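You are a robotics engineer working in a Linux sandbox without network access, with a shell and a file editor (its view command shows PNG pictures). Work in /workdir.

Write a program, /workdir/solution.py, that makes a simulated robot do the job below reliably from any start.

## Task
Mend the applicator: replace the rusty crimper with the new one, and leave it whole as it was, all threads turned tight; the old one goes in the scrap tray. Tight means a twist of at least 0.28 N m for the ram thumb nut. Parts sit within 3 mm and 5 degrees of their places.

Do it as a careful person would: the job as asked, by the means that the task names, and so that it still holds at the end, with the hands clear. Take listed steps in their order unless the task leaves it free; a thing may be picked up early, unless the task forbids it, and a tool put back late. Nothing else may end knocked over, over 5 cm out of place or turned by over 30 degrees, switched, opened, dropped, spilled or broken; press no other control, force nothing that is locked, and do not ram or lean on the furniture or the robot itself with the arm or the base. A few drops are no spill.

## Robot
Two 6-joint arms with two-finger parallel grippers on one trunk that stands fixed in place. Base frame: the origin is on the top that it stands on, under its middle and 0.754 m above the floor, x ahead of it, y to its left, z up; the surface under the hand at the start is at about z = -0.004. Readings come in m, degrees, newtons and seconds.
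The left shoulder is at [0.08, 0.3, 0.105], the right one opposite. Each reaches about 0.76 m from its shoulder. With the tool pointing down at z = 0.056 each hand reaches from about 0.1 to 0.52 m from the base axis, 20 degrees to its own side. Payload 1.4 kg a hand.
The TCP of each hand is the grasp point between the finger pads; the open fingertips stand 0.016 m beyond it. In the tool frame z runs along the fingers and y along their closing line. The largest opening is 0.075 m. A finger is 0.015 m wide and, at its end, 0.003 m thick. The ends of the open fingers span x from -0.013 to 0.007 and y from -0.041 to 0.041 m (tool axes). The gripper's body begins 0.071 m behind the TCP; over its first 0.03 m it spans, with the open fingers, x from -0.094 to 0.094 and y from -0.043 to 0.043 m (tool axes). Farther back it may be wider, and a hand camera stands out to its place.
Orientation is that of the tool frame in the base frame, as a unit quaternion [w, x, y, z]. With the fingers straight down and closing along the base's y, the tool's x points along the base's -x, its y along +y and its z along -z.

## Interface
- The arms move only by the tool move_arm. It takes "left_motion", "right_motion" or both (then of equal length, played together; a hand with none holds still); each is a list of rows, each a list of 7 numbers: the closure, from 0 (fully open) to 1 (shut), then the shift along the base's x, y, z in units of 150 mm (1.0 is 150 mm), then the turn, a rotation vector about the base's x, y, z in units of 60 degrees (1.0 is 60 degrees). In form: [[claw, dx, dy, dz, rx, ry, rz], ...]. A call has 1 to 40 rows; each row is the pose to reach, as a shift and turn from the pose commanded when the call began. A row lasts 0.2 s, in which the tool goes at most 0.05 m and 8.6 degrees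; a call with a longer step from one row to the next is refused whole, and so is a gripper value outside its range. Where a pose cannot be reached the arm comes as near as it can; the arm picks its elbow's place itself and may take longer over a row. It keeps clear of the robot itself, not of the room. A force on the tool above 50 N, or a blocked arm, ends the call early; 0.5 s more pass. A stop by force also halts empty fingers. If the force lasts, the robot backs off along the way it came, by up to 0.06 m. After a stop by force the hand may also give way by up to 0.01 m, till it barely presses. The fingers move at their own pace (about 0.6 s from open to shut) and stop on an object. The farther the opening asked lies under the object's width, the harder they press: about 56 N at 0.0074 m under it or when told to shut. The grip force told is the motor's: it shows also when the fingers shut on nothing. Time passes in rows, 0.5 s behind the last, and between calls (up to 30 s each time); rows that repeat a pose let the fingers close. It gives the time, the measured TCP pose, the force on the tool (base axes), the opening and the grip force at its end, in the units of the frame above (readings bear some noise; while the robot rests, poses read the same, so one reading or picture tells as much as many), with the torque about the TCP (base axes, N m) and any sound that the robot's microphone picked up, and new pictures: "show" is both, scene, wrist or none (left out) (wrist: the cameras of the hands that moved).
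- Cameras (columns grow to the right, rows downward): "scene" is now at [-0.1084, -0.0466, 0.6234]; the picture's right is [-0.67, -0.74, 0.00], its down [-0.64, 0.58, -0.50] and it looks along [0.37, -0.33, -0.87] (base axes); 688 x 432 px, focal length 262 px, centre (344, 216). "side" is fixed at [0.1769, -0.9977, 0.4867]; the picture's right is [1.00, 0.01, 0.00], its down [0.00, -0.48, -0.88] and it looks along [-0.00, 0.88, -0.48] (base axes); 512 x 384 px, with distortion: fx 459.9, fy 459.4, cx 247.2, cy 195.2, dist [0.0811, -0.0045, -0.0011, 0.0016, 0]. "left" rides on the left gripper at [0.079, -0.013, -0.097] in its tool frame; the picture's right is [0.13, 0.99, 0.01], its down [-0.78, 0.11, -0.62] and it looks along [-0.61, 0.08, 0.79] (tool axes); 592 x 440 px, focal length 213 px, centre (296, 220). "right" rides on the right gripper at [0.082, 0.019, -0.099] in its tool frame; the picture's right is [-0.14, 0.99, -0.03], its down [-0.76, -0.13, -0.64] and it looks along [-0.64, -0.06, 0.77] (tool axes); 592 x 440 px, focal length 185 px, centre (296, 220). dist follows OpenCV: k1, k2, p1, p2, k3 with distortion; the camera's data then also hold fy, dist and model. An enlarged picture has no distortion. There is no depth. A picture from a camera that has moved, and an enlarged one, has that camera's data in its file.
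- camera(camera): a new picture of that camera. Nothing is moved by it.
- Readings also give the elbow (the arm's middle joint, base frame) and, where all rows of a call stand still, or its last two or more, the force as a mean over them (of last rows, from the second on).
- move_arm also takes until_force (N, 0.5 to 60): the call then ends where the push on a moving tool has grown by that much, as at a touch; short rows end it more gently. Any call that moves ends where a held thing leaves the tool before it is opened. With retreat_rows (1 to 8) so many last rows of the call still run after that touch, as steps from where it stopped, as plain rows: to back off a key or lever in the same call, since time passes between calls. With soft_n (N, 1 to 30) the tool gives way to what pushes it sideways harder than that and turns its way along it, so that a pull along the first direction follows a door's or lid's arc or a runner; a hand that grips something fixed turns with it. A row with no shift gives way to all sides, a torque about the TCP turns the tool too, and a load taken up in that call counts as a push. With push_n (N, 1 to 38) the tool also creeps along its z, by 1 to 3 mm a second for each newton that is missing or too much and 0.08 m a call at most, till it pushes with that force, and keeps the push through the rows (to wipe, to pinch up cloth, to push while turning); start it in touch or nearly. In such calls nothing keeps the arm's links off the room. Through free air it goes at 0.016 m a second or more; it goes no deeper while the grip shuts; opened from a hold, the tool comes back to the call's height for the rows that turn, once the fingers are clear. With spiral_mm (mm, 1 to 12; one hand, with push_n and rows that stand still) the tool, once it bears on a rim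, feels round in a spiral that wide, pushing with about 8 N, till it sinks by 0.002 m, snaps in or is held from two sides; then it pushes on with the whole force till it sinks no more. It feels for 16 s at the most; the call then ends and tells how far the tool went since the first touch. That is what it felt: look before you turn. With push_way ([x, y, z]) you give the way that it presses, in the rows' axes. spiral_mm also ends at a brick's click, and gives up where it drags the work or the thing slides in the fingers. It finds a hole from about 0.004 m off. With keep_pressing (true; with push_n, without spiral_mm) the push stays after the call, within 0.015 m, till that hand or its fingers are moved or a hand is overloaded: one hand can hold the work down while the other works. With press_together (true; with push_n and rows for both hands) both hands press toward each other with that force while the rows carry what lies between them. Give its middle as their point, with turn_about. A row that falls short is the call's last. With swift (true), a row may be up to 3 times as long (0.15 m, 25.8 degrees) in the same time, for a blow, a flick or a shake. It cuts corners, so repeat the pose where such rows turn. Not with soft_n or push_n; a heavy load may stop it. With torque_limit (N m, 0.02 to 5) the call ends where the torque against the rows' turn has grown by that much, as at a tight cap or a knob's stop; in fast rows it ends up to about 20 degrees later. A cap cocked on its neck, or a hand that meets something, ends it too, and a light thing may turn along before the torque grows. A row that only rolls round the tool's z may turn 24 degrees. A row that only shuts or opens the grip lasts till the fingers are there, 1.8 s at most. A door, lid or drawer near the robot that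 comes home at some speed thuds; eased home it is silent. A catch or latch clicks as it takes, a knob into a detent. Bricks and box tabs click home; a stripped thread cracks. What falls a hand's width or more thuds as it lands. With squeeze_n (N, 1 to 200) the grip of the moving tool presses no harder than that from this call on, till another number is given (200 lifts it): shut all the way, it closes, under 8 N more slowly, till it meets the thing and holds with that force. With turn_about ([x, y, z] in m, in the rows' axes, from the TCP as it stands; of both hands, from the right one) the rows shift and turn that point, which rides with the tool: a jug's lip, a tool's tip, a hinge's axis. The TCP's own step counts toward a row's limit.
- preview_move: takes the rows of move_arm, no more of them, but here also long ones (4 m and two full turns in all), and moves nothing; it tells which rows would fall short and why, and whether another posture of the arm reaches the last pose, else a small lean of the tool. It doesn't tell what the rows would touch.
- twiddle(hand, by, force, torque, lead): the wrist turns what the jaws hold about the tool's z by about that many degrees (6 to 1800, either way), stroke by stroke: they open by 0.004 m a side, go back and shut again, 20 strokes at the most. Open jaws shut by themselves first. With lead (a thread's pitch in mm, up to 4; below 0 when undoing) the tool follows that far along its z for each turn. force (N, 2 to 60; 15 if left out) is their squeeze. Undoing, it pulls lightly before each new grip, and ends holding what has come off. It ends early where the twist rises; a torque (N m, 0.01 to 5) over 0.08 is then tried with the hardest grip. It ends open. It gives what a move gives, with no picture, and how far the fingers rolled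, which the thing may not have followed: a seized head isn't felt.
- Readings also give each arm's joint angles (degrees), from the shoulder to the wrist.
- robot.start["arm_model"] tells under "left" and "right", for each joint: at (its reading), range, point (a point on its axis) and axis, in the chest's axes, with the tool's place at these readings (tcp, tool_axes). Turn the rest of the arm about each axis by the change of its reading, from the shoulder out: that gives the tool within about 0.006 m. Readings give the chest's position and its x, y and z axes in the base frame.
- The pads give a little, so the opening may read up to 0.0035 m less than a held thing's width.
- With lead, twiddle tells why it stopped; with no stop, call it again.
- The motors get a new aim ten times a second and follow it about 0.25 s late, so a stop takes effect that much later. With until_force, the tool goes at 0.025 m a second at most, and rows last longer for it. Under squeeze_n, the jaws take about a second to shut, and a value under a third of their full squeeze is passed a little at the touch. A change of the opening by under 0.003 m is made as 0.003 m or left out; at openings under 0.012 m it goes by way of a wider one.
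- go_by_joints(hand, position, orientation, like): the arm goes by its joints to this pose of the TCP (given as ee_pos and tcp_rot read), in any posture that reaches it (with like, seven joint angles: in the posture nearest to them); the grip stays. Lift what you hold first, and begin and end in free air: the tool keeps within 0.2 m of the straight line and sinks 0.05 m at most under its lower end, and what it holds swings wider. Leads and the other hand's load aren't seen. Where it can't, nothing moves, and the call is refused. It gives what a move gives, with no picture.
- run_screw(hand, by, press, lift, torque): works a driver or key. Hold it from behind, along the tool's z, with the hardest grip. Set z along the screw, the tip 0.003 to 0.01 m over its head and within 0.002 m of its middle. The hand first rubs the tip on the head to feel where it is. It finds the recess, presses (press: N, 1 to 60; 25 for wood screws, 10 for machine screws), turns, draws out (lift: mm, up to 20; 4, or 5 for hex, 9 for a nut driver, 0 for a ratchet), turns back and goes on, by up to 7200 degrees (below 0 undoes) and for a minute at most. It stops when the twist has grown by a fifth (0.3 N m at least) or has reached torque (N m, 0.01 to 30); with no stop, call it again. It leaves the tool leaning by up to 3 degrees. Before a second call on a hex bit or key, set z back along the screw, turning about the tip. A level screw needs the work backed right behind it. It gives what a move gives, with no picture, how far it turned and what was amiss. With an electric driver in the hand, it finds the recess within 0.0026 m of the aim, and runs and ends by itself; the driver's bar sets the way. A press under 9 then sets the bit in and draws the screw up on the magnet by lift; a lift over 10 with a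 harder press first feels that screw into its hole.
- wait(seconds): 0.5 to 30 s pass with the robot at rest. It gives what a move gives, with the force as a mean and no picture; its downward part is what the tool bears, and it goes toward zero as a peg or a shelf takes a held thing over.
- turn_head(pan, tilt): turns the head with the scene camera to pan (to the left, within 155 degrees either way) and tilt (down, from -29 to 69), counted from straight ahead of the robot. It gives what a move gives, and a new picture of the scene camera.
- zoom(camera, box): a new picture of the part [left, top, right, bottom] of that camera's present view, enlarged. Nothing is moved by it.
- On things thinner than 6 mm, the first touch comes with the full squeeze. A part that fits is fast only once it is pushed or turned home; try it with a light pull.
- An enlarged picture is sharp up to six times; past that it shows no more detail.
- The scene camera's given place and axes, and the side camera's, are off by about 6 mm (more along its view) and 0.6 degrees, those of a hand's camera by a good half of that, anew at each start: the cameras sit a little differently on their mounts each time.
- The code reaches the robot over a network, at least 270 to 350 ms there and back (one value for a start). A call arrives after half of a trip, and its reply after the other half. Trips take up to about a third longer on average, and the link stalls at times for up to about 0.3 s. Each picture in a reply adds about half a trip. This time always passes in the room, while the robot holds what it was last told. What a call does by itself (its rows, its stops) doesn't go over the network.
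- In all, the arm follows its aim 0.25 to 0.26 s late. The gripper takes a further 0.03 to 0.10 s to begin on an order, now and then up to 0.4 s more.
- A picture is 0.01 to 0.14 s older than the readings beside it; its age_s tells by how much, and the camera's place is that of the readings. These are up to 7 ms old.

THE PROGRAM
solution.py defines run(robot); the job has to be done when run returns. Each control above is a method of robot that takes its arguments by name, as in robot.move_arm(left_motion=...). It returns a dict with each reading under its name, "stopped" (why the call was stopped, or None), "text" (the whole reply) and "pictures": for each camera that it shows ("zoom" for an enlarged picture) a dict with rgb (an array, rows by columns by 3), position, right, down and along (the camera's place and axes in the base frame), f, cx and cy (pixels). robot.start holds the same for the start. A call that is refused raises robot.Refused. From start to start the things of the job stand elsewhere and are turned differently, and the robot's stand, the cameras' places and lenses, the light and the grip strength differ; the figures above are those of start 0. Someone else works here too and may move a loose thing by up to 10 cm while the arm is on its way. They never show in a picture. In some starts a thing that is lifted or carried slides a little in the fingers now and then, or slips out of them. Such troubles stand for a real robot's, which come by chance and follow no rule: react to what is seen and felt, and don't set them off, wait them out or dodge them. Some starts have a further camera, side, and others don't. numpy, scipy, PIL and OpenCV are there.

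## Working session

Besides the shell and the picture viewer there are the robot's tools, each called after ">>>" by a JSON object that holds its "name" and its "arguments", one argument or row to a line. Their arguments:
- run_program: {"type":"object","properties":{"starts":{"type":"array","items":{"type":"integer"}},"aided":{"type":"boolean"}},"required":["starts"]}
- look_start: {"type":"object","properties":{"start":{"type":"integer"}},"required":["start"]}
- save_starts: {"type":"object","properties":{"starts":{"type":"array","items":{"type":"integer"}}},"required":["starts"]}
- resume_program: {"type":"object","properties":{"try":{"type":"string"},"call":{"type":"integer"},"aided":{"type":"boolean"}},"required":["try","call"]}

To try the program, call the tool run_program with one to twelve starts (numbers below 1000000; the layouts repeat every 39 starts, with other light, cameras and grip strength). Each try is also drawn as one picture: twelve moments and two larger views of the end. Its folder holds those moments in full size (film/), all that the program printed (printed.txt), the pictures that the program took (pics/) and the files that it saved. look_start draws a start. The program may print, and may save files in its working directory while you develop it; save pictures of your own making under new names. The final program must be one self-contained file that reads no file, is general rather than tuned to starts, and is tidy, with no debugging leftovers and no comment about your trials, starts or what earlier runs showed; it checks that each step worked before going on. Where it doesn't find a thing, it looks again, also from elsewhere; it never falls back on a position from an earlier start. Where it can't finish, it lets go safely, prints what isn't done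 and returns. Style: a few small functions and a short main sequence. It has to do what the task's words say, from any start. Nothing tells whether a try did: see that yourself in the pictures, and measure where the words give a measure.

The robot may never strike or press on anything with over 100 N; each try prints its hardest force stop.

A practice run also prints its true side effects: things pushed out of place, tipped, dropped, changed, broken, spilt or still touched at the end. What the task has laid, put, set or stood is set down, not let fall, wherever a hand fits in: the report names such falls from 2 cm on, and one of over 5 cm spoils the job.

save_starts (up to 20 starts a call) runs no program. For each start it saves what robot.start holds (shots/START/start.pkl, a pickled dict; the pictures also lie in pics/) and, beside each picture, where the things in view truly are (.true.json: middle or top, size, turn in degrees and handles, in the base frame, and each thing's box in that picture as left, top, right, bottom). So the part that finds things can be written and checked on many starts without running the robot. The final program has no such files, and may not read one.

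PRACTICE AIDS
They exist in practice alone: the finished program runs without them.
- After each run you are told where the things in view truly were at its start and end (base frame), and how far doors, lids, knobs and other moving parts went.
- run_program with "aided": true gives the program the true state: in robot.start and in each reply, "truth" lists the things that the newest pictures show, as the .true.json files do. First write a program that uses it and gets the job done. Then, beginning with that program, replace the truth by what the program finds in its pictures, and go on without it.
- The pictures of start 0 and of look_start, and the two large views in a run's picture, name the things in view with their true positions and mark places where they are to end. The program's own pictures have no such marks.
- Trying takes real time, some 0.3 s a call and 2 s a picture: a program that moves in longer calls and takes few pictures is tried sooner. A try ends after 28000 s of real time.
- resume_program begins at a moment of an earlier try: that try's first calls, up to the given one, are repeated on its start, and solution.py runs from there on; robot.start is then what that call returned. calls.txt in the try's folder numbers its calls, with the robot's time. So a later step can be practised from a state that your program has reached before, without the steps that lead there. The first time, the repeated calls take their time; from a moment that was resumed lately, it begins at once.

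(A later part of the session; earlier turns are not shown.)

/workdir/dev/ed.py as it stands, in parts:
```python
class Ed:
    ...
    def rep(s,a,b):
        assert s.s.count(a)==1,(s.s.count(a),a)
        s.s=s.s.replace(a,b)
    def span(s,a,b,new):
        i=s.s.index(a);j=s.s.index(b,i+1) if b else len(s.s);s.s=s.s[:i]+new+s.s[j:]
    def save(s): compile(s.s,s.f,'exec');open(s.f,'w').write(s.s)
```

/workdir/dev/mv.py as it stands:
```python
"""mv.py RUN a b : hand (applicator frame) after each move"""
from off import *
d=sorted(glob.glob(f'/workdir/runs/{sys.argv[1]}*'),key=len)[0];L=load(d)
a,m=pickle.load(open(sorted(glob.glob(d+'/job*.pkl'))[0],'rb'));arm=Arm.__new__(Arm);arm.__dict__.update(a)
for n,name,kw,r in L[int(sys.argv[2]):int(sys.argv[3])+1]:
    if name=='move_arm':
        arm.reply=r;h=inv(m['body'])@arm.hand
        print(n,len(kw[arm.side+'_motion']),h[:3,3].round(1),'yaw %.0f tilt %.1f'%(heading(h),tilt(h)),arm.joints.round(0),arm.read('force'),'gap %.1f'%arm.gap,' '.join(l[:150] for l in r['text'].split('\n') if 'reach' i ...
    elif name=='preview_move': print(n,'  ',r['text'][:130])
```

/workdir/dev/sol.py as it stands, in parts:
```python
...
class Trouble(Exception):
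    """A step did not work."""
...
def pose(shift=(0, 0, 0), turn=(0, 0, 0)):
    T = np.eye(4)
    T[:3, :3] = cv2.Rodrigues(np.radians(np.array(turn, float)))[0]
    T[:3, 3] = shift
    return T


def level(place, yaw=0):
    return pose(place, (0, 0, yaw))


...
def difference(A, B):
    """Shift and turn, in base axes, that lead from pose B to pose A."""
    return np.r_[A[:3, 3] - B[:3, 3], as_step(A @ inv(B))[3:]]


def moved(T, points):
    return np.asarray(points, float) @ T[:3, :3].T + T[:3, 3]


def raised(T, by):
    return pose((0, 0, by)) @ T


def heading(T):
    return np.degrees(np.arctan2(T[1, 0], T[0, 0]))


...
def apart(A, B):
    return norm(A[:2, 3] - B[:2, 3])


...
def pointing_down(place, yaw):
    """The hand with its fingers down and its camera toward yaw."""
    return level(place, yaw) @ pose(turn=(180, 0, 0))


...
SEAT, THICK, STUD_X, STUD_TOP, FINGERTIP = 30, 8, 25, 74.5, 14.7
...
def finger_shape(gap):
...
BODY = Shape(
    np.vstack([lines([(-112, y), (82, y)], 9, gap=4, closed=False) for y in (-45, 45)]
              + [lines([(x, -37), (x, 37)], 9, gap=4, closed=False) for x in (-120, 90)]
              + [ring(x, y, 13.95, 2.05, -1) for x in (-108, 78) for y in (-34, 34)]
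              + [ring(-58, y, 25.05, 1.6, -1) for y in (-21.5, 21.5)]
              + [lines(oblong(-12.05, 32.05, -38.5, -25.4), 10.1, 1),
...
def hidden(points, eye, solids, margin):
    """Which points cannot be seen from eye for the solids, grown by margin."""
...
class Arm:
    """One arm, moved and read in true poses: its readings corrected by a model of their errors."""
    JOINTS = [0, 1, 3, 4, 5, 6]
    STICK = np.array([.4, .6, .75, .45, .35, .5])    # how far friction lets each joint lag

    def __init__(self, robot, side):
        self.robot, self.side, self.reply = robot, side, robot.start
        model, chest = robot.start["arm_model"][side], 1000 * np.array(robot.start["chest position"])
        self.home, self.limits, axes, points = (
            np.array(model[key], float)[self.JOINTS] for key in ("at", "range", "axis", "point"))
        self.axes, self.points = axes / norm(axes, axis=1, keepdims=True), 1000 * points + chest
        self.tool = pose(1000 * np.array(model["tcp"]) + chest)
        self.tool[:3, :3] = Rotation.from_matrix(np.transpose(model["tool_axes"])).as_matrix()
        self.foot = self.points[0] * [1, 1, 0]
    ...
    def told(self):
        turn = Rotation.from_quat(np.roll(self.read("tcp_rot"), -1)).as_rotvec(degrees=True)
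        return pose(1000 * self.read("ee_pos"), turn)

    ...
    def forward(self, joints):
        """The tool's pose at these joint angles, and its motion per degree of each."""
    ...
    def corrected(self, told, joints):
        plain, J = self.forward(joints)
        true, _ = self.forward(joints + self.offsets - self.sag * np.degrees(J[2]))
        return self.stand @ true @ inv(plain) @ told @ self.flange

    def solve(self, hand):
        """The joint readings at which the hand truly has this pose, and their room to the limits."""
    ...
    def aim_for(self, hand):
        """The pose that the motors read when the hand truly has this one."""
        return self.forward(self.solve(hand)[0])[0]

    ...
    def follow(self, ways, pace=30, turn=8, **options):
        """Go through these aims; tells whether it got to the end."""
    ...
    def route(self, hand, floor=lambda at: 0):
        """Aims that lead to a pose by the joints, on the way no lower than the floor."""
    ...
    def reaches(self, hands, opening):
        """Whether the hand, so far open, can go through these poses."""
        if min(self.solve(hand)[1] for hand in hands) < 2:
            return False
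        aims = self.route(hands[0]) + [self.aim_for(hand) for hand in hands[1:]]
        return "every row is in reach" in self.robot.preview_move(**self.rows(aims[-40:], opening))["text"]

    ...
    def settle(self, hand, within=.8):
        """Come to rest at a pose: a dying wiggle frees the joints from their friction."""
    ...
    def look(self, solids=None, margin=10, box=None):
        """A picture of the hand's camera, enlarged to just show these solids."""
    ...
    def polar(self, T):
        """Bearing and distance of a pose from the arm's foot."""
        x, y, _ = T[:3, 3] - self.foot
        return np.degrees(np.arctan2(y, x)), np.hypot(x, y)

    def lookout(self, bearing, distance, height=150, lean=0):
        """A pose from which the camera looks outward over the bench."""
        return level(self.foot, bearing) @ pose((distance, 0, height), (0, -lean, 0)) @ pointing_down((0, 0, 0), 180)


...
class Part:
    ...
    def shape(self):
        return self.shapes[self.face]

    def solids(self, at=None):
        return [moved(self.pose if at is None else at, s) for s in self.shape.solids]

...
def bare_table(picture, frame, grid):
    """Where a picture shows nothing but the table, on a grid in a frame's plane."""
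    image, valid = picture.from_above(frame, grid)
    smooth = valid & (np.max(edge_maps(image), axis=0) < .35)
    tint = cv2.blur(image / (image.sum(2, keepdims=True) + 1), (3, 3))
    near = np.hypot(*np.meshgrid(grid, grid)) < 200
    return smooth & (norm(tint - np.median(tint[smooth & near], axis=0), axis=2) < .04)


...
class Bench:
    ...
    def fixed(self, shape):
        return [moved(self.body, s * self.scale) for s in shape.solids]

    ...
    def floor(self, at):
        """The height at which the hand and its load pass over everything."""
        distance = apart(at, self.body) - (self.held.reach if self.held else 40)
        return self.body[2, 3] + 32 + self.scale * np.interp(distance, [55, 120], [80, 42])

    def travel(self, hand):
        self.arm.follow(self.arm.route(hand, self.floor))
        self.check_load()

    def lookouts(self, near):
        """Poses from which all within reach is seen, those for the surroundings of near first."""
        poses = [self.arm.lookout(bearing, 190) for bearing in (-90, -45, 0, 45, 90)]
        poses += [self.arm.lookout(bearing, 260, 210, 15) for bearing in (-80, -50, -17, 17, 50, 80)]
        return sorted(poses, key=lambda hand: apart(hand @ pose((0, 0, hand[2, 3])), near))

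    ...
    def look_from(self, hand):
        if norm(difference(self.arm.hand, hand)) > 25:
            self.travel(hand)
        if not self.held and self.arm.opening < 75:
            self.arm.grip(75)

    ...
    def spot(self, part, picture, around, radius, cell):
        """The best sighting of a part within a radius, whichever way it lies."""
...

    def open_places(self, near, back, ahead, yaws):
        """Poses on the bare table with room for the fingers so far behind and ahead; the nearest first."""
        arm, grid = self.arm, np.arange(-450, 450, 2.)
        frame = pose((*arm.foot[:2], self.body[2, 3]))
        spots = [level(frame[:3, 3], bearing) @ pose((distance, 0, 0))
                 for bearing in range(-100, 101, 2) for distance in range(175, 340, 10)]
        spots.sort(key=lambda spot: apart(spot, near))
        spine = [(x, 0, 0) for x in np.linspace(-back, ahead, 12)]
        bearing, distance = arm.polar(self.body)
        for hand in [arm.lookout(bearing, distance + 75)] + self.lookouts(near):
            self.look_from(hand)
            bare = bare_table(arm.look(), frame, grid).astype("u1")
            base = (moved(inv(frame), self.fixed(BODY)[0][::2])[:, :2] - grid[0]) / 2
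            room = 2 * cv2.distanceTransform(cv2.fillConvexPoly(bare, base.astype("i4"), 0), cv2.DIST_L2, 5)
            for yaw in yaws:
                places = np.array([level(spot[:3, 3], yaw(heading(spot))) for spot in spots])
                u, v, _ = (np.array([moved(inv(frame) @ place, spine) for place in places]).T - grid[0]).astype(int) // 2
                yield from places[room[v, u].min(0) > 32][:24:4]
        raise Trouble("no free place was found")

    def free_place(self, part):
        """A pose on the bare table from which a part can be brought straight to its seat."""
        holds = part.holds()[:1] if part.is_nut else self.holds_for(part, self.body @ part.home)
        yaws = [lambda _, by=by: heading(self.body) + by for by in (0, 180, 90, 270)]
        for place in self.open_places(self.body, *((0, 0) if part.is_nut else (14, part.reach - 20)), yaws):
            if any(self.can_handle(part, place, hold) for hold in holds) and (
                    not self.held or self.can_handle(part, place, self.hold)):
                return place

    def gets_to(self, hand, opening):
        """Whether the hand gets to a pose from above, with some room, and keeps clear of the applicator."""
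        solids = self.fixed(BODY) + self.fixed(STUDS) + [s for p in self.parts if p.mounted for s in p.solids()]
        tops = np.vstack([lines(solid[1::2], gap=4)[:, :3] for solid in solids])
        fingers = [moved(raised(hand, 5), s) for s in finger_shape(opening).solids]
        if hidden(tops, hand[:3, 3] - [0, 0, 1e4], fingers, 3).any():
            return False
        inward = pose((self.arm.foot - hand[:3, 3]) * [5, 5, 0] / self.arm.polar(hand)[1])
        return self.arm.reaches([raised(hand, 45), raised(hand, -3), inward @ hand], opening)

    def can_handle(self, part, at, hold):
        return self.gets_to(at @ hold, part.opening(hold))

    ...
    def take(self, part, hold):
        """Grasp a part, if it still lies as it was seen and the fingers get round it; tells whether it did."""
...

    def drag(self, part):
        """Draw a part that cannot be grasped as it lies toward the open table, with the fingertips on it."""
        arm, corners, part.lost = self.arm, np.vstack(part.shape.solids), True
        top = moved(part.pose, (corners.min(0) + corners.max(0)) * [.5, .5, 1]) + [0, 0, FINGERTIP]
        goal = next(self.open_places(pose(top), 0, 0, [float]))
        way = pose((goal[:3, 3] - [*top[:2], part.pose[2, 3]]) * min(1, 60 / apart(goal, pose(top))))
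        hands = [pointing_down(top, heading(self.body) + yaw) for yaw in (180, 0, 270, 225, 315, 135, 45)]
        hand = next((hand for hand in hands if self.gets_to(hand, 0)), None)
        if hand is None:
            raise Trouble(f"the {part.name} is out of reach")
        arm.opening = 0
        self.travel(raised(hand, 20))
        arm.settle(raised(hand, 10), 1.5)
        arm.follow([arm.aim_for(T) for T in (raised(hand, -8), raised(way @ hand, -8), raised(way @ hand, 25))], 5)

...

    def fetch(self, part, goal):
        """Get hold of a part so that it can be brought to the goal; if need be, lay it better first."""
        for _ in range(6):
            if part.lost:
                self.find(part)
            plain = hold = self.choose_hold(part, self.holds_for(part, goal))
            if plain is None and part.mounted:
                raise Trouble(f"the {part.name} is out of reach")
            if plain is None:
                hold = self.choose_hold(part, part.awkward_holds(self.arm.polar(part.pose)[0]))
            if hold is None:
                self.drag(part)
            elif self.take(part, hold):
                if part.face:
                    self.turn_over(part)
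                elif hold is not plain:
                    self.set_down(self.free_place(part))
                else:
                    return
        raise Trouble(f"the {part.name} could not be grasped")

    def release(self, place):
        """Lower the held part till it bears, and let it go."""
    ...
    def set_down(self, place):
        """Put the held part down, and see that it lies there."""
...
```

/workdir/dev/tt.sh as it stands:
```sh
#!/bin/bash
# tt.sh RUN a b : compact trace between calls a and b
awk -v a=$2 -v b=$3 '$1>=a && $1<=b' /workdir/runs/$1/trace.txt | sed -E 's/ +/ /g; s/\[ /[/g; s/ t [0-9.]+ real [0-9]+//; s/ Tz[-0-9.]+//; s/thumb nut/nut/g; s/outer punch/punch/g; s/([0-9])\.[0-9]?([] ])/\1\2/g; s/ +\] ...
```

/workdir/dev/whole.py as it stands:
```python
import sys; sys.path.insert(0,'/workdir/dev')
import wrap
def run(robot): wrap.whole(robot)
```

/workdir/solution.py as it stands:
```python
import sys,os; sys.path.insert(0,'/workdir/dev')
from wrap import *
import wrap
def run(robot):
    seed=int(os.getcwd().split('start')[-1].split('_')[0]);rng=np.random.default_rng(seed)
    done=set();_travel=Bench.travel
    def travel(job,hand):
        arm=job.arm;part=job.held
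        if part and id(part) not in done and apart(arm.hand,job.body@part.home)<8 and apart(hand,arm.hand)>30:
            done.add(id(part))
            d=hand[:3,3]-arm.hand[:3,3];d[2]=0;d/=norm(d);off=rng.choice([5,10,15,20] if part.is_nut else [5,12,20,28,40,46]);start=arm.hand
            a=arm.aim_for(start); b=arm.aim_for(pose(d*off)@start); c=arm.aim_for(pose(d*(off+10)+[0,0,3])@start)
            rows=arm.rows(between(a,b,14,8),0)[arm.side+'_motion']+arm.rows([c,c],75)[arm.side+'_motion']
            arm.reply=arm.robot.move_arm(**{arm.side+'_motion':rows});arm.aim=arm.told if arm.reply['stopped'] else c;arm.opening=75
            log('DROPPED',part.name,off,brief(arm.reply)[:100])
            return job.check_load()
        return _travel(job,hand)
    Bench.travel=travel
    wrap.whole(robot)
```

View /workdir/dev/m.png

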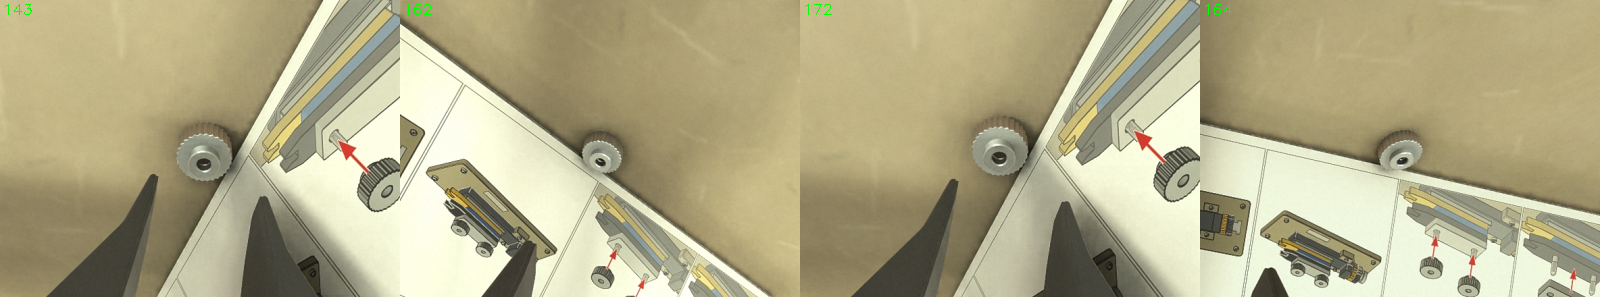

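```bash
cd /workdir/dev && python mv.py 025_start113 146 160; dev=1; cd ..; dev/tt.sh 025_start113 236 345 | grep -v "r72" | grep "drag\|settle\|slide\|confirm nut True\|close_on\|turn_over\|choose" | head -40; dev/tt.sh 025_start113 236 345 | grep "r40" | awk '{print $1,$8,$9}' | tr '\n' ';'
```

```text
146 14 [-22.1 182.5  32.6] yaw 177 tilt 0.4 [ -5.  26.  94.  56.  90. -99.] [-1.6 -0.4  0.5] gap 38.9 
147 14 [-22.  182.6  32.3] yaw 177 tilt 0.6 [ -5.  26.  94.  56.  90. -99.] [-2.1  0.8  0.6] gap 38.9 
148 14 [-21.3 183.1  31.8] yaw 177 tilt 0.6 [ -5.  26.  94.  56.  90. -99.] [-1.5 -1.   3. ] gap 38.9 
149 8 [-23.4 179.9  25.4] yaw 177 tilt 0.6 [ -5.  26.  96.  55.  90. -99.] [-0.4  0.   6.9] gap 38.6 
150 23 [-22.2  79.5 141.7] yaw -72 tilt 1.8 [-15.  14.  86.  77.  91.   2.] [ 2.2  0.8 -0.6] gap 39.1 
151 2 [-22.   79.5 141.6] yaw -72 tilt 1.8 [-15.  14.  86.  77.  91.   2.] [ 0.3 -0.4 -0.3] gap 75.0 
153    every row is in reach
154 22 [-21.3 193.6  53.9] yaw -179 tilt 2.6 [ -5.  25.  90.  58.  89. -95.] [ 1.4 -1.   1.2] gap 0.0 
155 15 [-17.7 192.8  36.9] yaw 180 tilt 1.8 [ -4.  26.  92.  56.  89. -96.] [-1.5 -0.4  0.1] gap 0.0 
156 14 [-16.9 184.1  39.7] yaw 180 tilt 0.2 [ -4.  26.  92.  58.  89. -95.] [0.4 0.7 0.5] gap 0.0 
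157 14 [-19.2 185.2  41.8] yaw -180 tilt 0.2 [ -4.  26.  92.  58.  89. -95.] [-0.9 -0.2  0.6] gap 0.0 
158 23 [-34.7 127.7  48. ] yaw -180 tilt 0.9 [ -8.  15. 105.  57.  90. -99.] [-0.4 -1.1 -2.3] gap 0.0 
159 22 [-17.2  58.4 205. ] yaw -72 tilt 14.1 [-16.  -2.  87.  77.  89.   0.] [-0.1  0.4 -1.5] gap 0.0 
160 2 [-17.8  58.7 206.4] yaw -72 tilt 14.2 [-17.  -2.  87.  77.  89.   1.] [-0.9  0.  -1.7] gap 74.5 
 241 settle [-1 0 -0 -0 0 0] F[-0 0 1] gap38.4
 242 > drag nut
 249 settle [-0 -0 -1 -0 0 0] F[1 -0 0] gap0.0
 259 confirm nut True
 265 choose_hold nut [-3 0 18] yaw 180 tilt 0.0
 272 settle [-2 -0 -0 0 0 -0] F[-1 1 1] gap38.6
 273 > drag nut
 281 settle [0 0 1 0 -0 -0] F[-3 -0 -0] gap0.0
 288 confirm nut True
 294 choose_hold nut [-3 0 18] yaw 180 tilt 0.0
 301 settle [-1 0 0 0 0 0] F[-2 -0 0] gap38.9
 302 > drag nut
 310 settle [0 0 0 0 -0 -0] F[0 -0 -0] gap0.0
 317 confirm nut True
 323 choose_hold nut [-3 0 18] yaw 180 tilt 0.0
 330 settle [-1 0 0 0 0 0] F[0 -0 2] gap38.4
 331 > drag nut
 338 settle [-0 -0 0 -0 0 0] F[1 -0 -0] gap0.0
 345 confirm nut True
236 [-18 184;257 [-13 186;259 [-12 185;267 [-15 184;286 [-14 181;288 [-9 180;296 [-15 184;315 [-15 185;317 [-13 185;325 [-15 184;343 [-15 185;345 [-10 181;
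```

```bash
cd /workdir/dev && cp sol.py sol_v5.py && cat ed.py && python - <<'E'
from ed import Ed
e=Ed()
e.span('''    def route(self, hand, floor=lambda at: 0):''','''        goal = ways[-1].copy()''','''    def route(self, hand, floor=lambda at: 0):
        """Aims that lead to a pose by the joints: no lower than the floor, and swinging round at short reach."""
        start, end = self.joints, np.clip(self.solve(hand)[0], *(self.limits + [2, -2]).T)
        (near, inner), (far, outer) = sorted((self.polar(self.forward(j)[0])[1], list(j)) for j in (start, end))
        drawn_in = np.clip((far - SWING_REACH) / (far - near + 1), 0, 1)
        corner = outer + np.subtract(inner, outer) * drawn_in * [0, 1, 1, 1, 1, 0]
        legs = [np.linspace(a, b, int(abs(b - a) @ [1, .7, .7, 0, 1, 1] / 15) + 3)
                for a, b in ((start, corner), (corner, end)) if np.any(a != b)]
        ways = [self.forward(joints)[0] for joints in np.vstack([start, *(leg[1:] for leg in legs)])]
        n = len(ways)
        goal = ways[-1].copy()''')
e.save()
E
grep -n "def route" -A20 sol.py
```

```text
class Ed:
    def __init__(s,f='/workdir/dev/sol.py'): s.f=f; s.s=open(f).read()
    def rep(s,a,b):
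        assert s.s.count(a)==1,(s.s.count(a),a)
        s.s=s.s.replace(a,b)
    def span(s,a,b,new):
        i=s.s.index(a);j=s.s.index(b,i+1) if b else len(s.s);s.s=s.s[:i]+new+s.s[j:]
    def save(s): compile(s.s,s.f,'exec');open(s.f,'w').write(s.s)
426:    def route(self, hand, floor=lambda at: 0):
427-        """Aims that lead to a pose by the joints, on the way no lower than the floor."""
428-        start, end = self.joints, np.clip(self.solve(hand)[0], *(self.limits + [2, -2]).T)
429-        n = int(abs(end - start) @ [1, .7, .7, 0, 1, 1] / 15) + 3
430-        ways = [self.forward(joints)[0] for joints in np.linspace(start, end, n)]
431-        goal = ways[-1].copy()
432-        sag = goal[2, 3] - self.corrected(goal, end)[2, 3]
433-        for way, z in zip(ways, np.linspace(self.told[2, 3], goal[2, 3], n)):
434-            way[2, 3] = max(z, floor(way) + sag)
435-        return ways + [goal]
436-
437-    def reaches(self, hands, opening):
438-        """Whether the hand, so far open, can go through these poses."""
439-        if min(self.solve(hand)[1] for hand in hands) < 2:
440-            return False
441-        aims = self.route(hands[0]) + [self.aim_for(hand) for hand in hands[1:]]
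442-        return "every row is in reach" in self.robot.preview_move(**self.rows(aims[-40:], opening))["text"]
443-
444-    def slide(self, hand, pace=8):
445-        """Go straight to a pose, each joint led by as much as it will lag."""
446-        start, end = self.solve(self.hand)[0], self.solve(hand)[0]Traceback (most recent call last):
  File "<stdin>", line 14, in <module>
  File "/workdir/dev/ed.py", line 8, in save
    def save(s): compile(s.s,s.f,'exec');open(s.f,'w').write(s.s)
                 ~~~~~~~^^^^^^^^^^^^^^^^
  File "/workdir/dev/sol.py", line 436
    
    ^
SyntaxError: invalid syntax
```

```bash
cd /workdir/dev && python - <<'E'
from ed import Ed
e=Ed()
e.span('''    def route(self, hand, floor=lambda at: 0):''','''    def reaches(self''','''    def route(self, hand, floor=lambda at: 0):
        """Aims that lead to a pose by the joints: no lower than the floor, and swinging round at short reach."""
        start, end = corners = [self.joints, np.clip(self.solve(hand)[0], *(self.limits + [2, -2]).T)]
        (near, inner), (far, outer) = sorted((self.polar(self.forward(j)[0])[1], list(j)) for j in corners)
        if far > max(near, self.SWING) + 10:
            share = min(1, (far - self.SWING) / (far - near))
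            corners.insert(1, outer + np.subtract(inner, outer) * [0, 1, 1, 1, 1, 0] * share)
        ways = [self.forward(joints)[0] for a, b in zip(corners, corners[1:])
                for joints in np.linspace(a, b, int(abs(b - a) @ [1, .7, .7, 0, 1, 1] / 15) + 3)]
        goal = ways[-1].copy()
        sag = goal[2, 3] - self.corrected(goal, end)[2, 3]
        for way, z in zip(ways, np.linspace(self.told[2, 3], goal[2, 3], len(ways))):
            way[2, 3] = max(z, floor(way) + sag)
        return ways + [goal]

''')
e.rep('''    STICK = np.array([.4, .6, .75, .45, .35, .5])    # how far friction lets each joint lag
''','''    STICK = np.array([.4, .6, .75, .45, .35, .5])    # how far friction lets each joint lag
    SWING = 270    # the reach within which no tall things stand
''')
e.rep('''np.hypot(*np.meshgrid(grid, grid)) < 200''','''np.hypot(*np.meshgrid(grid, grid)) < 330''')
e.span('''    def open_places(self, near''','''    def free_place(self''','''    def open_places(self, near, back=0, ahead=0, yaws=(lambda bearing: 0,)):
        """Poses on the bare table with room for the fingers so far behind and ahead; the nearest first."""
        arm, grid = self.arm, np.arange(-450, 450, 2.)
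        frame = pose((*arm.foot[:2], self.body[2, 3]))
        spots = [level(frame[:3, 3], bearing) @ pose((distance, 0, 0))
                 for bearing in range(-100, 101, 2) for distance in range(175, 340, 10)]
        spots.sort(key=lambda spot: apart(spot, near))
        spine = [(x, 0, 0) for x in np.linspace(-back, ahead, 12)]

        def cells(points):
            return ((points - frame[:3, 3])[..., :2] - grid[0]).astype("i4") // 2

        bearing, distance = arm.polar(self.body)
        for hand in [arm.lookout(bearing, distance + 75)] + self.lookouts(near):
            self.look_from(hand)
            bare = bare_table(arm.look(), frame, grid).astype("u1")
            cv2.fillConvexPoly(bare, cells(self.fixed(BODY)[0][::2]), 0)
            room = 2 * cv2.distanceTransform(bare, cv2.DIST_L2, 5)
            for yaw in yaws:
                places = np.array([level(spot[:3, 3], yaw(heading(spot))) for spot in spots])
                u, v = cells(np.array([moved(place, spine) for place in places])).T
                yield from places[room[v, u].min(0) > 32][:24:4]
        raise Trouble("no free place was found")

''')
e.rep('''        fingers = [moved(raised(hand, 5), s) for s in finger_shape(opening).solids]
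        if hidden(tops, hand[:3, 3] - [0, 0, 1e4], fingers, 3).any():
            return False
''','''        fingers = [moved(raised(hand, 5), s) for s in finger_shape(opening).solids]
        below, above = (raised(hand, z)[:3, 3] for z in (-1e4, 1e4))
        if hidden(tops, below, fingers, 3).any() or hidden(np.vstack(fingers), above, solids, 0).any():
            return False
''')
e.span('''    def drag(self, part):''','''    def fetch(self''','''    def way_out(self, part):
        """The shift that takes a part off the applicator's base, or else toward the open table."""
        x, y, _ = (inv(self.body) @ part.pose)[:3, 3]
        off = self.body[:3, :3] @ [x - np.clip(x, -75, 45), y, 0]
        way = pose(off * (85 / norm(off) - 1))
        if norm(off) < 75 and self.arm.polar(way @ part.pose)[1] > 125:
            return way
        goal = next(self.open_places(part.pose))
        return pose(difference(goal, part.pose)[:3] * [60, 60, 0] / max(60, apart(goal, part.pose)))

    def drag(self, part):
        """Draw a part that cannot be grasped as it lies into the open, with the fingertips on it."""
        arm, corners, way = self.arm, np.vstack(part.shape.solids), self.way_out(part)
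        top = moved(part.pose, (corners.min(0) + corners.max(0)) * [.5, .5, 1]) + [0, 0, FINGERTIP]
        part.pose, part.lost = part.pose @ level((0, 0, 0), 60), True    # a nut is next tried from another side
        hands = [pointing_down(top, heading(self.body) + yaw) for yaw in (180, 0, 270, 225, 315, 135, 45)]
        hand = next((hand for hand in hands if self.gets_to(hand, 0) and arm.reaches([way @ hand], 0)), None)
        if hand is None:
            raise Trouble(f"the {part.name} is out of reach")
        arm.opening = 0
        self.travel(raised(hand, 20))
        arm.settle(raised(hand, 10), 1.5)
        arm.follow([arm.aim_for(T) for T in (raised(hand, -14), raised(way @ hand, -14), raised(way @ hand, 25))], 5)

    def turn_over(self, nut):
        """Stand the held nut upright by quarter turns: take it leaning one way, and set it down leaning the other."""
        def leaning(by):
            return pose(turn=(0, by, 0)) @ pointing_down((0, 0, 14), 180)

        places = self.open_places(self.body, 95, 95, [lambda bearing: bearing + 90, lambda bearing: bearing - 90])
        holds = self.hold, raised(leaning(35), 5), raised(leaning(-35), 12)
        self.set_down(next(place for place in places if all(self.can_handle(nut, place, hold) for hold in holds)))
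        for _ in range(4):
            pivot = pose(nut.shape.solids[0].mean(0))
            if nut.face and not nut.lost and self.take(nut, pivot @ leaning(35)):
                self.release(nut.pose @ pose((0, 0, 13), (0, -70, 0)) @ inv(pivot))
                nut.face -= 1

''')
e.save()
E
awk 'length>120{print FILENAME": "FNR}' sol.py; python -c "import sol"; cp sol.py ../solution.py; python - <<'E'
for l in (17,38,9,27,29,23,37,34,1): print(l,[s for s in range(116,300) if s%39==l])
E
```

```text
17 [134, 173, 212, 251, 290]
38 [116, 155, 194, 233, 272]
9 [126, 165, 204, 243, 282]
27 [144, 183, 222, 261]
29 [146, 185, 224, 263]
23 [140, 179, 218, 257, 296]
37 [154, 193, 232, 271]
34 [151, 190, 229, 268]
1 [118, 157, 196, 235, 274]
```

```bash
cd /workdir && cp dev/whole.py solution.py
```

```text
(no output)
```

>>> {"name": "run_program", "arguments": {
  "starts": [116,118,126,134,140,144,146,154],
  "aided": true
}}

```text
start 116: the program ran to its end; ended at 1159 s after 560 calls; force stops 0; side effects: none; picture: runs/026_start116/film.png
truly, at the start (base frame, m): crimper middle [0.13, 0.173, 0.014], turned -89.0 degrees; blue spacer middle [0.247, 0.341, 0.038], turned -92.0 degrees; outer punch middle [0.246, 0.327, 0.046], turned -92.0 degrees; clamp plate middle [0.247, 0.341, 0.054], turned -92.0 degrees; ram thumb nut middle [0.247, 0.366, 0.066], turned -119.0 degrees; ram thumb nut middle [0.246, 0.316, 0.067], turned 113.0 degrees; rusty crimper middle [0.246, 0.324, 0.03], turned -92.0 degrees; scrap tray top [0.292, 0.621, 0.0], turned -106.0 degrees; leaflet middle [0.516, 0.332, 0.129], turned -93.0 degrees; anvils bin middle [0.609, -0.302, 0.054], turned -91.0 degrees; dowels bin middle [0.615, -0.14, 0.054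], turned -92.0 degrees; crimper rest middle [0.118, 0.178, 0.003], turned -90.0 degrees; scrap tray middle [0.292, 0.621, 0.011], turned -106.0 degrees; spacers bin middle [0.62, 0.022, 0.054], turned -93.0 degrees; guides bin middle [0.642, 0.633, 0.054], turned -93.0 degrees
truly, at the end (base frame, m): crimper middle [0.245, 0.325, 0.03], turned -92.0 degrees; blue spacer middle [0.246, 0.342, 0.038], turned -92.0 degrees; outer punch middle [0.246, 0.327, 0.046], turned -92.0 degrees; clamp plate middle [0.246, 0.341, 0.054], turned -92.0 degrees; ram thumb nut middle [0.247, 0.366, 0.065], turned -168.0 degrees; ram thumb nut middle [0.246, 0.316, 0.065], turned -153.0 degrees; rusty crimper middle [0.292, 0.616, 0.004], turned 74.0 degrees; scrap tray top [0.292, 0.621, 0.0], turned -106.0 degrees; anvils bin middle [0.609, -0.302, 0.054], turned -91.0 degrees; scrap tray middle [0.292, 0.621, 0.011], turned -106.0 degrees; dowels bin middle [0.615, -0.14, 0.054], turned -92.0 degrees; crimper rest middle [0.12, 0.179, 0.003], turned -88.0 degrees; leaflet middle [0.516, 0.332, 0.129], turned -93.0 degrees; spacers bin middle [0.62, 0.022, 0.054], turned -93.0 degrees
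The applicator is mended.
real 1130

start 118: the program ran to its end; ended at 734 s after 555 calls; force stops 0; side effects: none; picture: runs/026_start118/film.png
truly, at the start (base frame, m): crimper middle [0.331, -0.053, 0.012], turned 66.0 degrees; blue spacer middle [0.253, 0.201, 0.039], turned -96.0 degrees; outer punch middle [0.252, 0.187, 0.047], turned -96.0 degrees; clamp plate middle [0.253, 0.201, 0.055], turned -96.0 degrees; ram thumb nut middle [0.255, 0.227, 0.068], turned -73.0 degrees; ram thumb nut middle [0.25, 0.175, 0.067], turned -96.0 degrees; rusty crimper middle [0.251, 0.184, 0.031], turned -96.0 degrees; leaflet middle [0.54, 0.169, 0.125], turned -98.0 degrees; dowels bin middle [0.59, -0.302, 0.06], turned -95.0 degrees; scrap tray middle [0.266, 0.465, 0.011], turned -135.0 degrees; anvils bin middle [0.575, -0.463, 0.06], turned -95.0 degrees; crimper rest middle [0.33, -0.061, 0.002], turned -120.0 degrees; spacers bin middle [0.606, -0.141, 0.06], turned -96.0 degrees; guides bin middle [0.666, 0.468, 0.06], turned -96.0 degrees
truly, at the end (base frame, m): crimper middle [0.331, -0.053, 0.012], turned 66.0 degrees; blue spacer middle [0.104, 0.197, 0.0], turned -113.0 degrees; outer punch middle [0.365, 0.352, 0.0], turned -96.0 degrees; clamp plate middle [0.233, 0.051, 0.0], turned -95.0 degrees; ram thumb nut middle [0.361, 0.262, 0.003], turned -135.0 degrees; ram thumb nut middle [0.348, 0.177, 0.003], turned 76.0 degrees; rusty crimper middle [0.252, 0.183, 0.031], turned -95.0 degrees; scrap tray top [0.266, 0.465, 0.0], turned -135.0 degrees; scrap tray middle [0.266, 0.465, 0.011], turned -135.0 degrees; dowels bin middle [0.59, -0.302, 0.06], turned -95.0 degrees; anvils bin middle [0.575, -0.463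, 0.06], turned -95.0 degrees; crimper rest middle [0.33, -0.061, 0.002], turned -120.0 degrees; spacers bin middle [0.606, -0.141, 0.06], turned -96.0 degrees; leaflet middle [0.54, 0.169, 0.125], turned -98.0 degrees
Trying again: the blue spacer is not between the fingers.
Trying again: the blue spacer is out of reach.
Trying again: the blue spacer is out of reach.
Trying again: the blue spacer is out of reach.
The repair is not finished: the blue spacer is out of reach.
real 683

start 126: the program ran to its end; ended at 1251 s after 564 calls; force stops 0; side effects: none; picture: runs/026_start126/film.png
truly, at the start (base frame, m): crimper middle [0.144, 0.194, 0.009], turned 91.0 degrees; blue spacer middle [0.235, 0.342, 0.033], turned -89.0 degrees; outer punch middle [0.235, 0.328, 0.041], turned -89.0 degrees; clamp plate middle [0.235, 0.342, 0.049], turned -89.0 degrees; ram thumb nut middle [0.235, 0.366, 0.06], turned 6.0 degrees; ram thumb nut middle [0.236, 0.317, 0.06], turned 51.0 degrees; rusty crimper middle [0.235, 0.325, 0.026], turned -89.0 degrees; scrap tray top [0.163, 0.658, -0.003], turned -142.0 degrees; leaflet middle [0.504, 0.348, 0.132], turned -89.0 degrees; anvils bin middle [0.635, -0.28, 0.057], turned -88.0 degrees; crimper rest middle [0.149, 0.19, -0.001], turned -89.0 degrees; dowels bin middle [0.631, -0.118, 0.057], turned -88.0 degrees; spacers bin middle [0.627, 0.044, 0.057], turned -89.0 degrees; guides bin middle [0.613, 0.656, 0.057], turned -89.0 degrees; scrap tray middle [0.163, 0.658, 0.008], turned -142.0 degrees
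truly, at the end (base frame, m): crimper middle [0.235, 0.326, 0.026], turned -89.0 degrees; blue spacer middle [0.235, 0.342, 0.033], turned -89.0 degrees; outer punch middle [0.236, 0.328, 0.041], turned -89.0 degrees; clamp plate middle [0.235, 0.342, 0.049], turned -89.0 degrees; ram thumb nut middle [0.235, 0.366, 0.06], turned -100.0 degrees; ram thumb nut middle [0.236, 0.317, 0.06], turned -56.0 degrees; rusty crimper middle [0.159, 0.655, 0.001], turned 39.0 degrees; scrap tray top [0.163, 0.658, -0.003], turned -142.0 degrees; scrap tray middle [0.163, 0.658, 0.008], turned -142.0 degrees; anvils bin middle [0.635, -0.28, 0.057], turned -88.0 degrees; dowels bin middle [0.631, -0.118, 0.057], turned -88.0 degrees; crimper rest middle [0.149, 0.191, -0.001], turned -89.0 degrees; leaflet middle [0.504, 0.348, 0.132], turned -89.0 degrees; spacers bin middle [0.627, 0.044, 0.057], turned -89.0 degrees
Trying again: the new crimper does not lie where it was put.
Trying again: the outer punch is not home.
The applicator is mended.
real 1157

start 134: the program ran to its end; ended at 1324 s after 617 calls; force stops 0; side effects: none; picture: runs/026_start134/film.png
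truly, at the start (base frame, m): crimper middle [0.153, 0.237, 0.015], turned -113.0 degrees; blue spacer middle [0.25, 0.332, 0.041], turned -92.0 degrees; outer punch middle [0.25, 0.317, 0.05], turned -92.0 degrees; clamp plate middle [0.25, 0.332, 0.058], turned -92.0 degrees; ram thumb nut middle [0.251, 0.358, 0.072], turned -147.0 degrees; ram thumb nut middle [0.249, 0.306, 0.071], turned 1.0 degrees; rusty crimper middle [0.249, 0.314, 0.033], turned -92.0 degrees; scrap tray top [0.34, 0.529, 0.001], turned -75.0 degrees; leaflet middle [0.526, 0.327, 0.122], turned -86.0 degrees; anvils bin middle [0.612, -0.311, 0.062], turned -91.0 degrees; scrap tray middle [0.34, 0.529, 0.01], turned -75.0 degrees; crimper rest middle [0.164, 0.232, 0.004], turned -80.0 degrees; dowels bin middle [0.618, -0.149, 0.062], turned -92.0 degrees; spacers bin middle [0.624, 0.013, 0.062], turned -93.0 degrees; guides bin middle [0.646, 0.624, 0.062], turned -93.0 degrees
truly, at the end (base frame, m): crimper middle [0.249, 0.314, 0.033], turned -92.0 degrees; blue spacer middle [0.25, 0.331, 0.041], turned -92.0 degrees; outer punch middle [0.25, 0.318, 0.05], turned -92.0 degrees; clamp plate middle [0.25, 0.331, 0.058], turned -92.0 degrees; ram thumb nut middle [0.251, 0.358, 0.07], turned -51.0 degrees; ram thumb nut middle [0.249, 0.306, 0.07], turned -162.0 degrees; rusty crimper middle [0.331, 0.528, 0.005], turned 106.0 degrees; scrap tray top [0.34, 0.529, 0.001], turned -75.0 degrees; scrap tray middle [0.34, 0.529, 0.01], turned -75.0 degrees; anvils bin middle [0.612, -0.311, 0.062], turned -91.0 degrees; dowels bin middle [0.618, -0.149, 0.062], turned -92.0 degrees; crimper rest middle [0.168, 0.228, 0.004], turned -82.0 degrees; leaflet middle [0.526, 0.327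, 0.122], turned -86.0 degrees; spacers bin middle [0.624, 0.013, 0.062], turned -93.0 degrees
The applicator is mended.
real 1223

start 140: the program ran to its end; ended at 1283 s after 559 calls; force stops 0; side effects: none; picture: runs/026_start140/film.png
truly, at the start (base frame, m): crimper middle [0.24, -0.37, 0.016], turned -60.0 degrees; blue spacer middle [0.176, -0.213, 0.041], turned -87.0 degrees; outer punch middle [0.177, -0.227, 0.049], turned -87.0 degrees; clamp plate middle [0.176, -0.213, 0.057], turned -87.0 degrees; ram thumb nut middle [0.175, -0.188, 0.07], turned 3.0 degrees; ram thumb nut middle [0.177, -0.238, 0.069], turned -87.0 degrees; rusty crimper middle [0.177, -0.23, 0.033], turned -87.0 degrees; scrap tray top [0.128, 0.093, 0.004], turned -108.0 degrees; crimper rest middle [0.238, -0.367, 0.006], turned -60.0 degrees; pawls bin middle [0.54, 0.272, 0.06], turned -88.0 degrees; leaflet middle [0.45, -0.196, 0.125], turned -81.0 degrees; shims bin middle [0.532, 0.433, 0.06], turned -87.0 degrees; guides bin middle [0.547, 0.11, 0.06], turned -88.0 degrees; scrap tray middle [0.128, 0.093, 0.014], turned -108.0 degrees; spacers bin middle [0.574, -0.502, 0.06], turned -88.0 degrees
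truly, at the end (base frame, m): crimper middle [0.177, -0.23, 0.033], turned -88.0 degrees; blue spacer middle [0.176, -0.213, 0.041], turned -88.0 degrees; outer punch middle [0.176, -0.226, 0.049], turned -88.0 degrees; clamp plate middle [0.176, -0.213, 0.057], turned -88.0 degrees; ram thumb nut middle [0.175, -0.188, 0.069], turned -83.0 degrees; ram thumb nut middle [0.177, -0.238, 0.069], turned -85.0 degrees; rusty crimper middle [0.124, 0.093, 0.008], turned 72.0 degrees; scrap tray top [0.126, 0.093, 0.004], turned -109.0 degrees; pawls bin middle [0.54, 0.272, 0.06], turned -88.0 degrees; shims bin middle [0.532, 0.433, 0.06], turned -87.0 degrees; scrap tray middle [0.126, 0.093, 0.014], turned -109.0 degrees; guides bin middle [0.547, 0.11, 0.06], turned -88.0 degrees; crimper rest middle [0.238, -0.367, 0.006], turned -60.0 degrees; leaflet middle [0.45, -0.196, 0.125], turned -81.0 degrees
The applicator is mended.
real 1235

start 144: the program ran to its end; ended at 1220 s after 543 calls; force stops 0; side effects: none; picture: runs/026_start144/film.png
truly, at the start (base frame, m): crimper middle [0.109, 0.14, 0.013], turned -104.0 degrees; blue spacer middle [0.249, 0.317, 0.036], turned -96.0 degrees; outer punch middle [0.248, 0.304, 0.044], turned -96.0 degrees; clamp plate middle [0.249, 0.317, 0.051], turned -96.0 degrees; ram thumb nut middle [0.252, 0.341, 0.063], turned -131.0 degrees; ram thumb nut middle [0.247, 0.294, 0.062], turned -96.0 degrees; rusty crimper middle [0.248, 0.301, 0.028], turned -96.0 degrees; scrap tray top [0.163, 0.457, 0.0], turned -129.0 degrees; leaflet middle [0.516, 0.288, 0.127], turned -96.0 degrees; anvils bin middle [0.564, -0.351, 0.058], turned -95.0 degrees; dowels bin middle [0.581, -0.19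, 0.058], turned -96.0 degrees; scrap tray middle [0.163, 0.457, 0.011], turned -129.0 degrees; crimper rest middle [0.115, 0.135, 0.002], turned -75.0 degrees; spacers bin middle [0.599, -0.029, 0.058], turned -97.0 degrees; guides bin middle [0.665, 0.579, 0.058], turned -97.0 degrees
truly, at the end (base frame, m): crimper middle [0.247, 0.302, 0.028], turned -96.0 degrees; blue spacer middle [0.249, 0.317, 0.036], turned -96.0 degrees; outer punch middle [0.248, 0.304, 0.044], turned -96.0 degrees; clamp plate middle [0.249, 0.318, 0.051], turned -96.0 degrees; ram thumb nut middle [0.252, 0.341, 0.062], turned -131.0 degrees; ram thumb nut middle [0.247, 0.294, 0.062], turned -4.0 degrees; rusty crimper middle [0.163, 0.456, 0.004], turned 51.0 degrees; scrap tray top [0.163, 0.457, 0.0], turned -129.0 degrees; scrap tray middle [0.163, 0.457, 0.011], turned -129.0 degrees; anvils bin middle [0.564, -0.351, 0.058], turned -95.0 degrees; dowels bin middle [0.581, -0.19, 0.058], turned -96.0 degrees; spacers bin middle [0.599, -0.029, 0.058], turned -97.0 degrees; crimper rest middle [0.115, 0.135, 0.002], turned -75.0 degrees; leaflet middle [0.516, 0.288, 0.127], turned -96.0 degrees
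The applicator is mended.
real 1149

start 146: the program ran to its end; ended at 1598 s after 723 calls; force stops 0; side effects: none; picture: runs/026_start146/film.png
truly, at the start (base frame, m): crimper middle [0.05, 0.136, 0.009], turned -71.0 degrees; blue spacer middle [0.216, 0.221, 0.037], turned -89.0 degrees; outer punch middle [0.216, 0.206, 0.045], turned -89.0 degrees; clamp plate middle [0.216, 0.221, 0.054], turned -89.0 degrees; ram thumb nut middle [0.215, 0.248, 0.069], turned 0.0 degrees; ram thumb nut middle [0.216, 0.194, 0.068], turned 165.0 degrees; rusty crimper middle [0.216, 0.203, 0.028], turned -89.0 degrees; scrap tray top [0.11, 0.484, -0.004], turned -141.0 degrees; leaflet middle [0.488, 0.233, 0.122], turned -86.0 degrees; dowels bin middle [0.612, -0.236, 0.051], turned -88.0 degrees; anvils bin middle [0.616, -0.398, 0.051], turned -88.0 degrees; scrap tray middle [0.11, 0.484, 0.006], turned -141.0 degrees; spacers bin middle [0.608, -0.075, 0.051], turned -89.0 degrees; crimper rest middle [0.049, 0.14, -0.002], turned -71.0 degrees; guides bin middle [0.593, 0.537, 0.051], turned -89.0 degrees
truly, at the end (base frame, m): crimper middle [0.217, 0.203, 0.028], turned -89.0 degrees; blue spacer middle [0.215, 0.222, 0.037], turned -89.0 degrees; outer punch middle [0.216, 0.207, 0.045], turned -89.0 degrees; clamp plate middle [0.216, 0.222, 0.054], turned -89.0 degrees; ram thumb nut middle [0.215, 0.248, 0.066], turned -112.0 degrees; ram thumb nut middle [0.216, 0.194, 0.066], turned -162.0 degrees; rusty crimper middle [0.109, 0.482, 0.0], turned 40.0 degrees; scrap tray top [0.11, 0.484, -0.004], turned -141.0 degrees; dowels bin middle [0.612, -0.236, 0.051], turned -88.0 degrees; scrap tray middle [0.11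, 0.484, 0.006], turned -141.0 degrees; leaflet middle [0.488, 0.233, 0.122], turned -86.0 degrees; anvils bin middle [0.616, -0.398, 0.051], turned -88.0 degrees; spacers bin middle [0.608, -0.075, 0.051], turned -89.0 degrees; crimper rest middle [0.048, 0.141, -0.002], turned -71.0 degrees; guides bin middle [0.593, 0.537, 0.051], turned -89.0 degrees
Trying again: the thumb nut is not between the fingers.
Trying again: the outer punch is not between the fingers.
The applicator is mended.
real 1494

start 154: the program ran to its end; ended at 2461 s after 1274 calls; force stops 0; side effects: none; picture: runs/026_start154/film.png
truly, at the start (base frame, m): crimper middle [0.146, -0.471, 0.015], turned -81.0 degrees; blue spacer middle [0.245, -0.328, 0.044], turned -92.0 degrees; outer punch middle [0.244, -0.343, 0.052], turned -92.0 degrees; clamp plate middle [0.245, -0.328, 0.061], turned -92.0 degrees; ram thumb nut middle [0.246, -0.301, 0.074], turned 63.0 degrees; ram thumb nut middle [0.244, -0.355, 0.075], turned 176.0 degrees; rusty crimper middle [0.244, -0.346, 0.035], turned -92.0 degrees; scrap tray top [0.124, -0.033, 0.003], turned -86.0 degrees; leaflet middle [0.425, -0.329, 0.122], turned -92.0 degrees; crimper rest middle [0.16, -0.473, 0.005], turned -72.0 degrees; shims bin middle [0.651, 0.29, 0.062], turned -92.0 degrees; pawls bin middle [0.646, 0.128, 0.062], turned -93.0 degrees; scrap tray middle [0.124, -0.033, 0.014], turned -86.0 degrees; washers bin middle [0.661, 0.599, 0.062], turned -91.0 degrees; guides bin middle [0.64, -0.034, 0.062], turned -92.0 degrees
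truly, at the end (base frame, m): crimper middle [0.244, -0.346, 0.035], turned -92.0 degrees; blue spacer middle [0.245, -0.329, 0.044], turned -92.0 degrees; outer punch middle [0.245, -0.343, 0.053], turned -92.0 degrees; clamp plate middle [0.245, -0.329, 0.061], turned -91.0 degrees; ram thumb nut middle [0.291, -0.501, 0.007], turned -65.0 degrees; ram thumb nut middle [0.082, -0.572, 0.012], turned 94.0 degrees; rusty crimper middle [0.122, -0.034, 0.007], turned 93.0 degrees; scrap tray top [0.124, -0.033, 0.003], turned -86.0 degrees; scrap tray middle [0.124, -0.033, 0.014], turned -86.0 degrees; leaflet middle [0.425, -0.329, 0.122], turned -92.0 degrees; shims bin middle [0.651, 0.29, 0.062], turned -92.0 degrees; pawls bin middle [0.646, 0.128, 0.062], turned -93.0 degrees; crimper rest middle [0.157, -0.474, 0.005], turned -71.0 degrees; washers bin middle [0.661, 0.599, 0.062], turned -91.0 degrees; guides bin middle [0.64, -0.034, 0.062], turned -92.0 degrees
Trying again: the outer punch is not between the fingers.
Trying again: the thumb nut is not between the fingers.
Trying again: the thumb nut was not found.
Trying again: the thumb nut is out of reach.
Trying again: the thumb nut is not between the fingers.
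The repair is not finished: the thumb nut is out of reach.
real 2363
```

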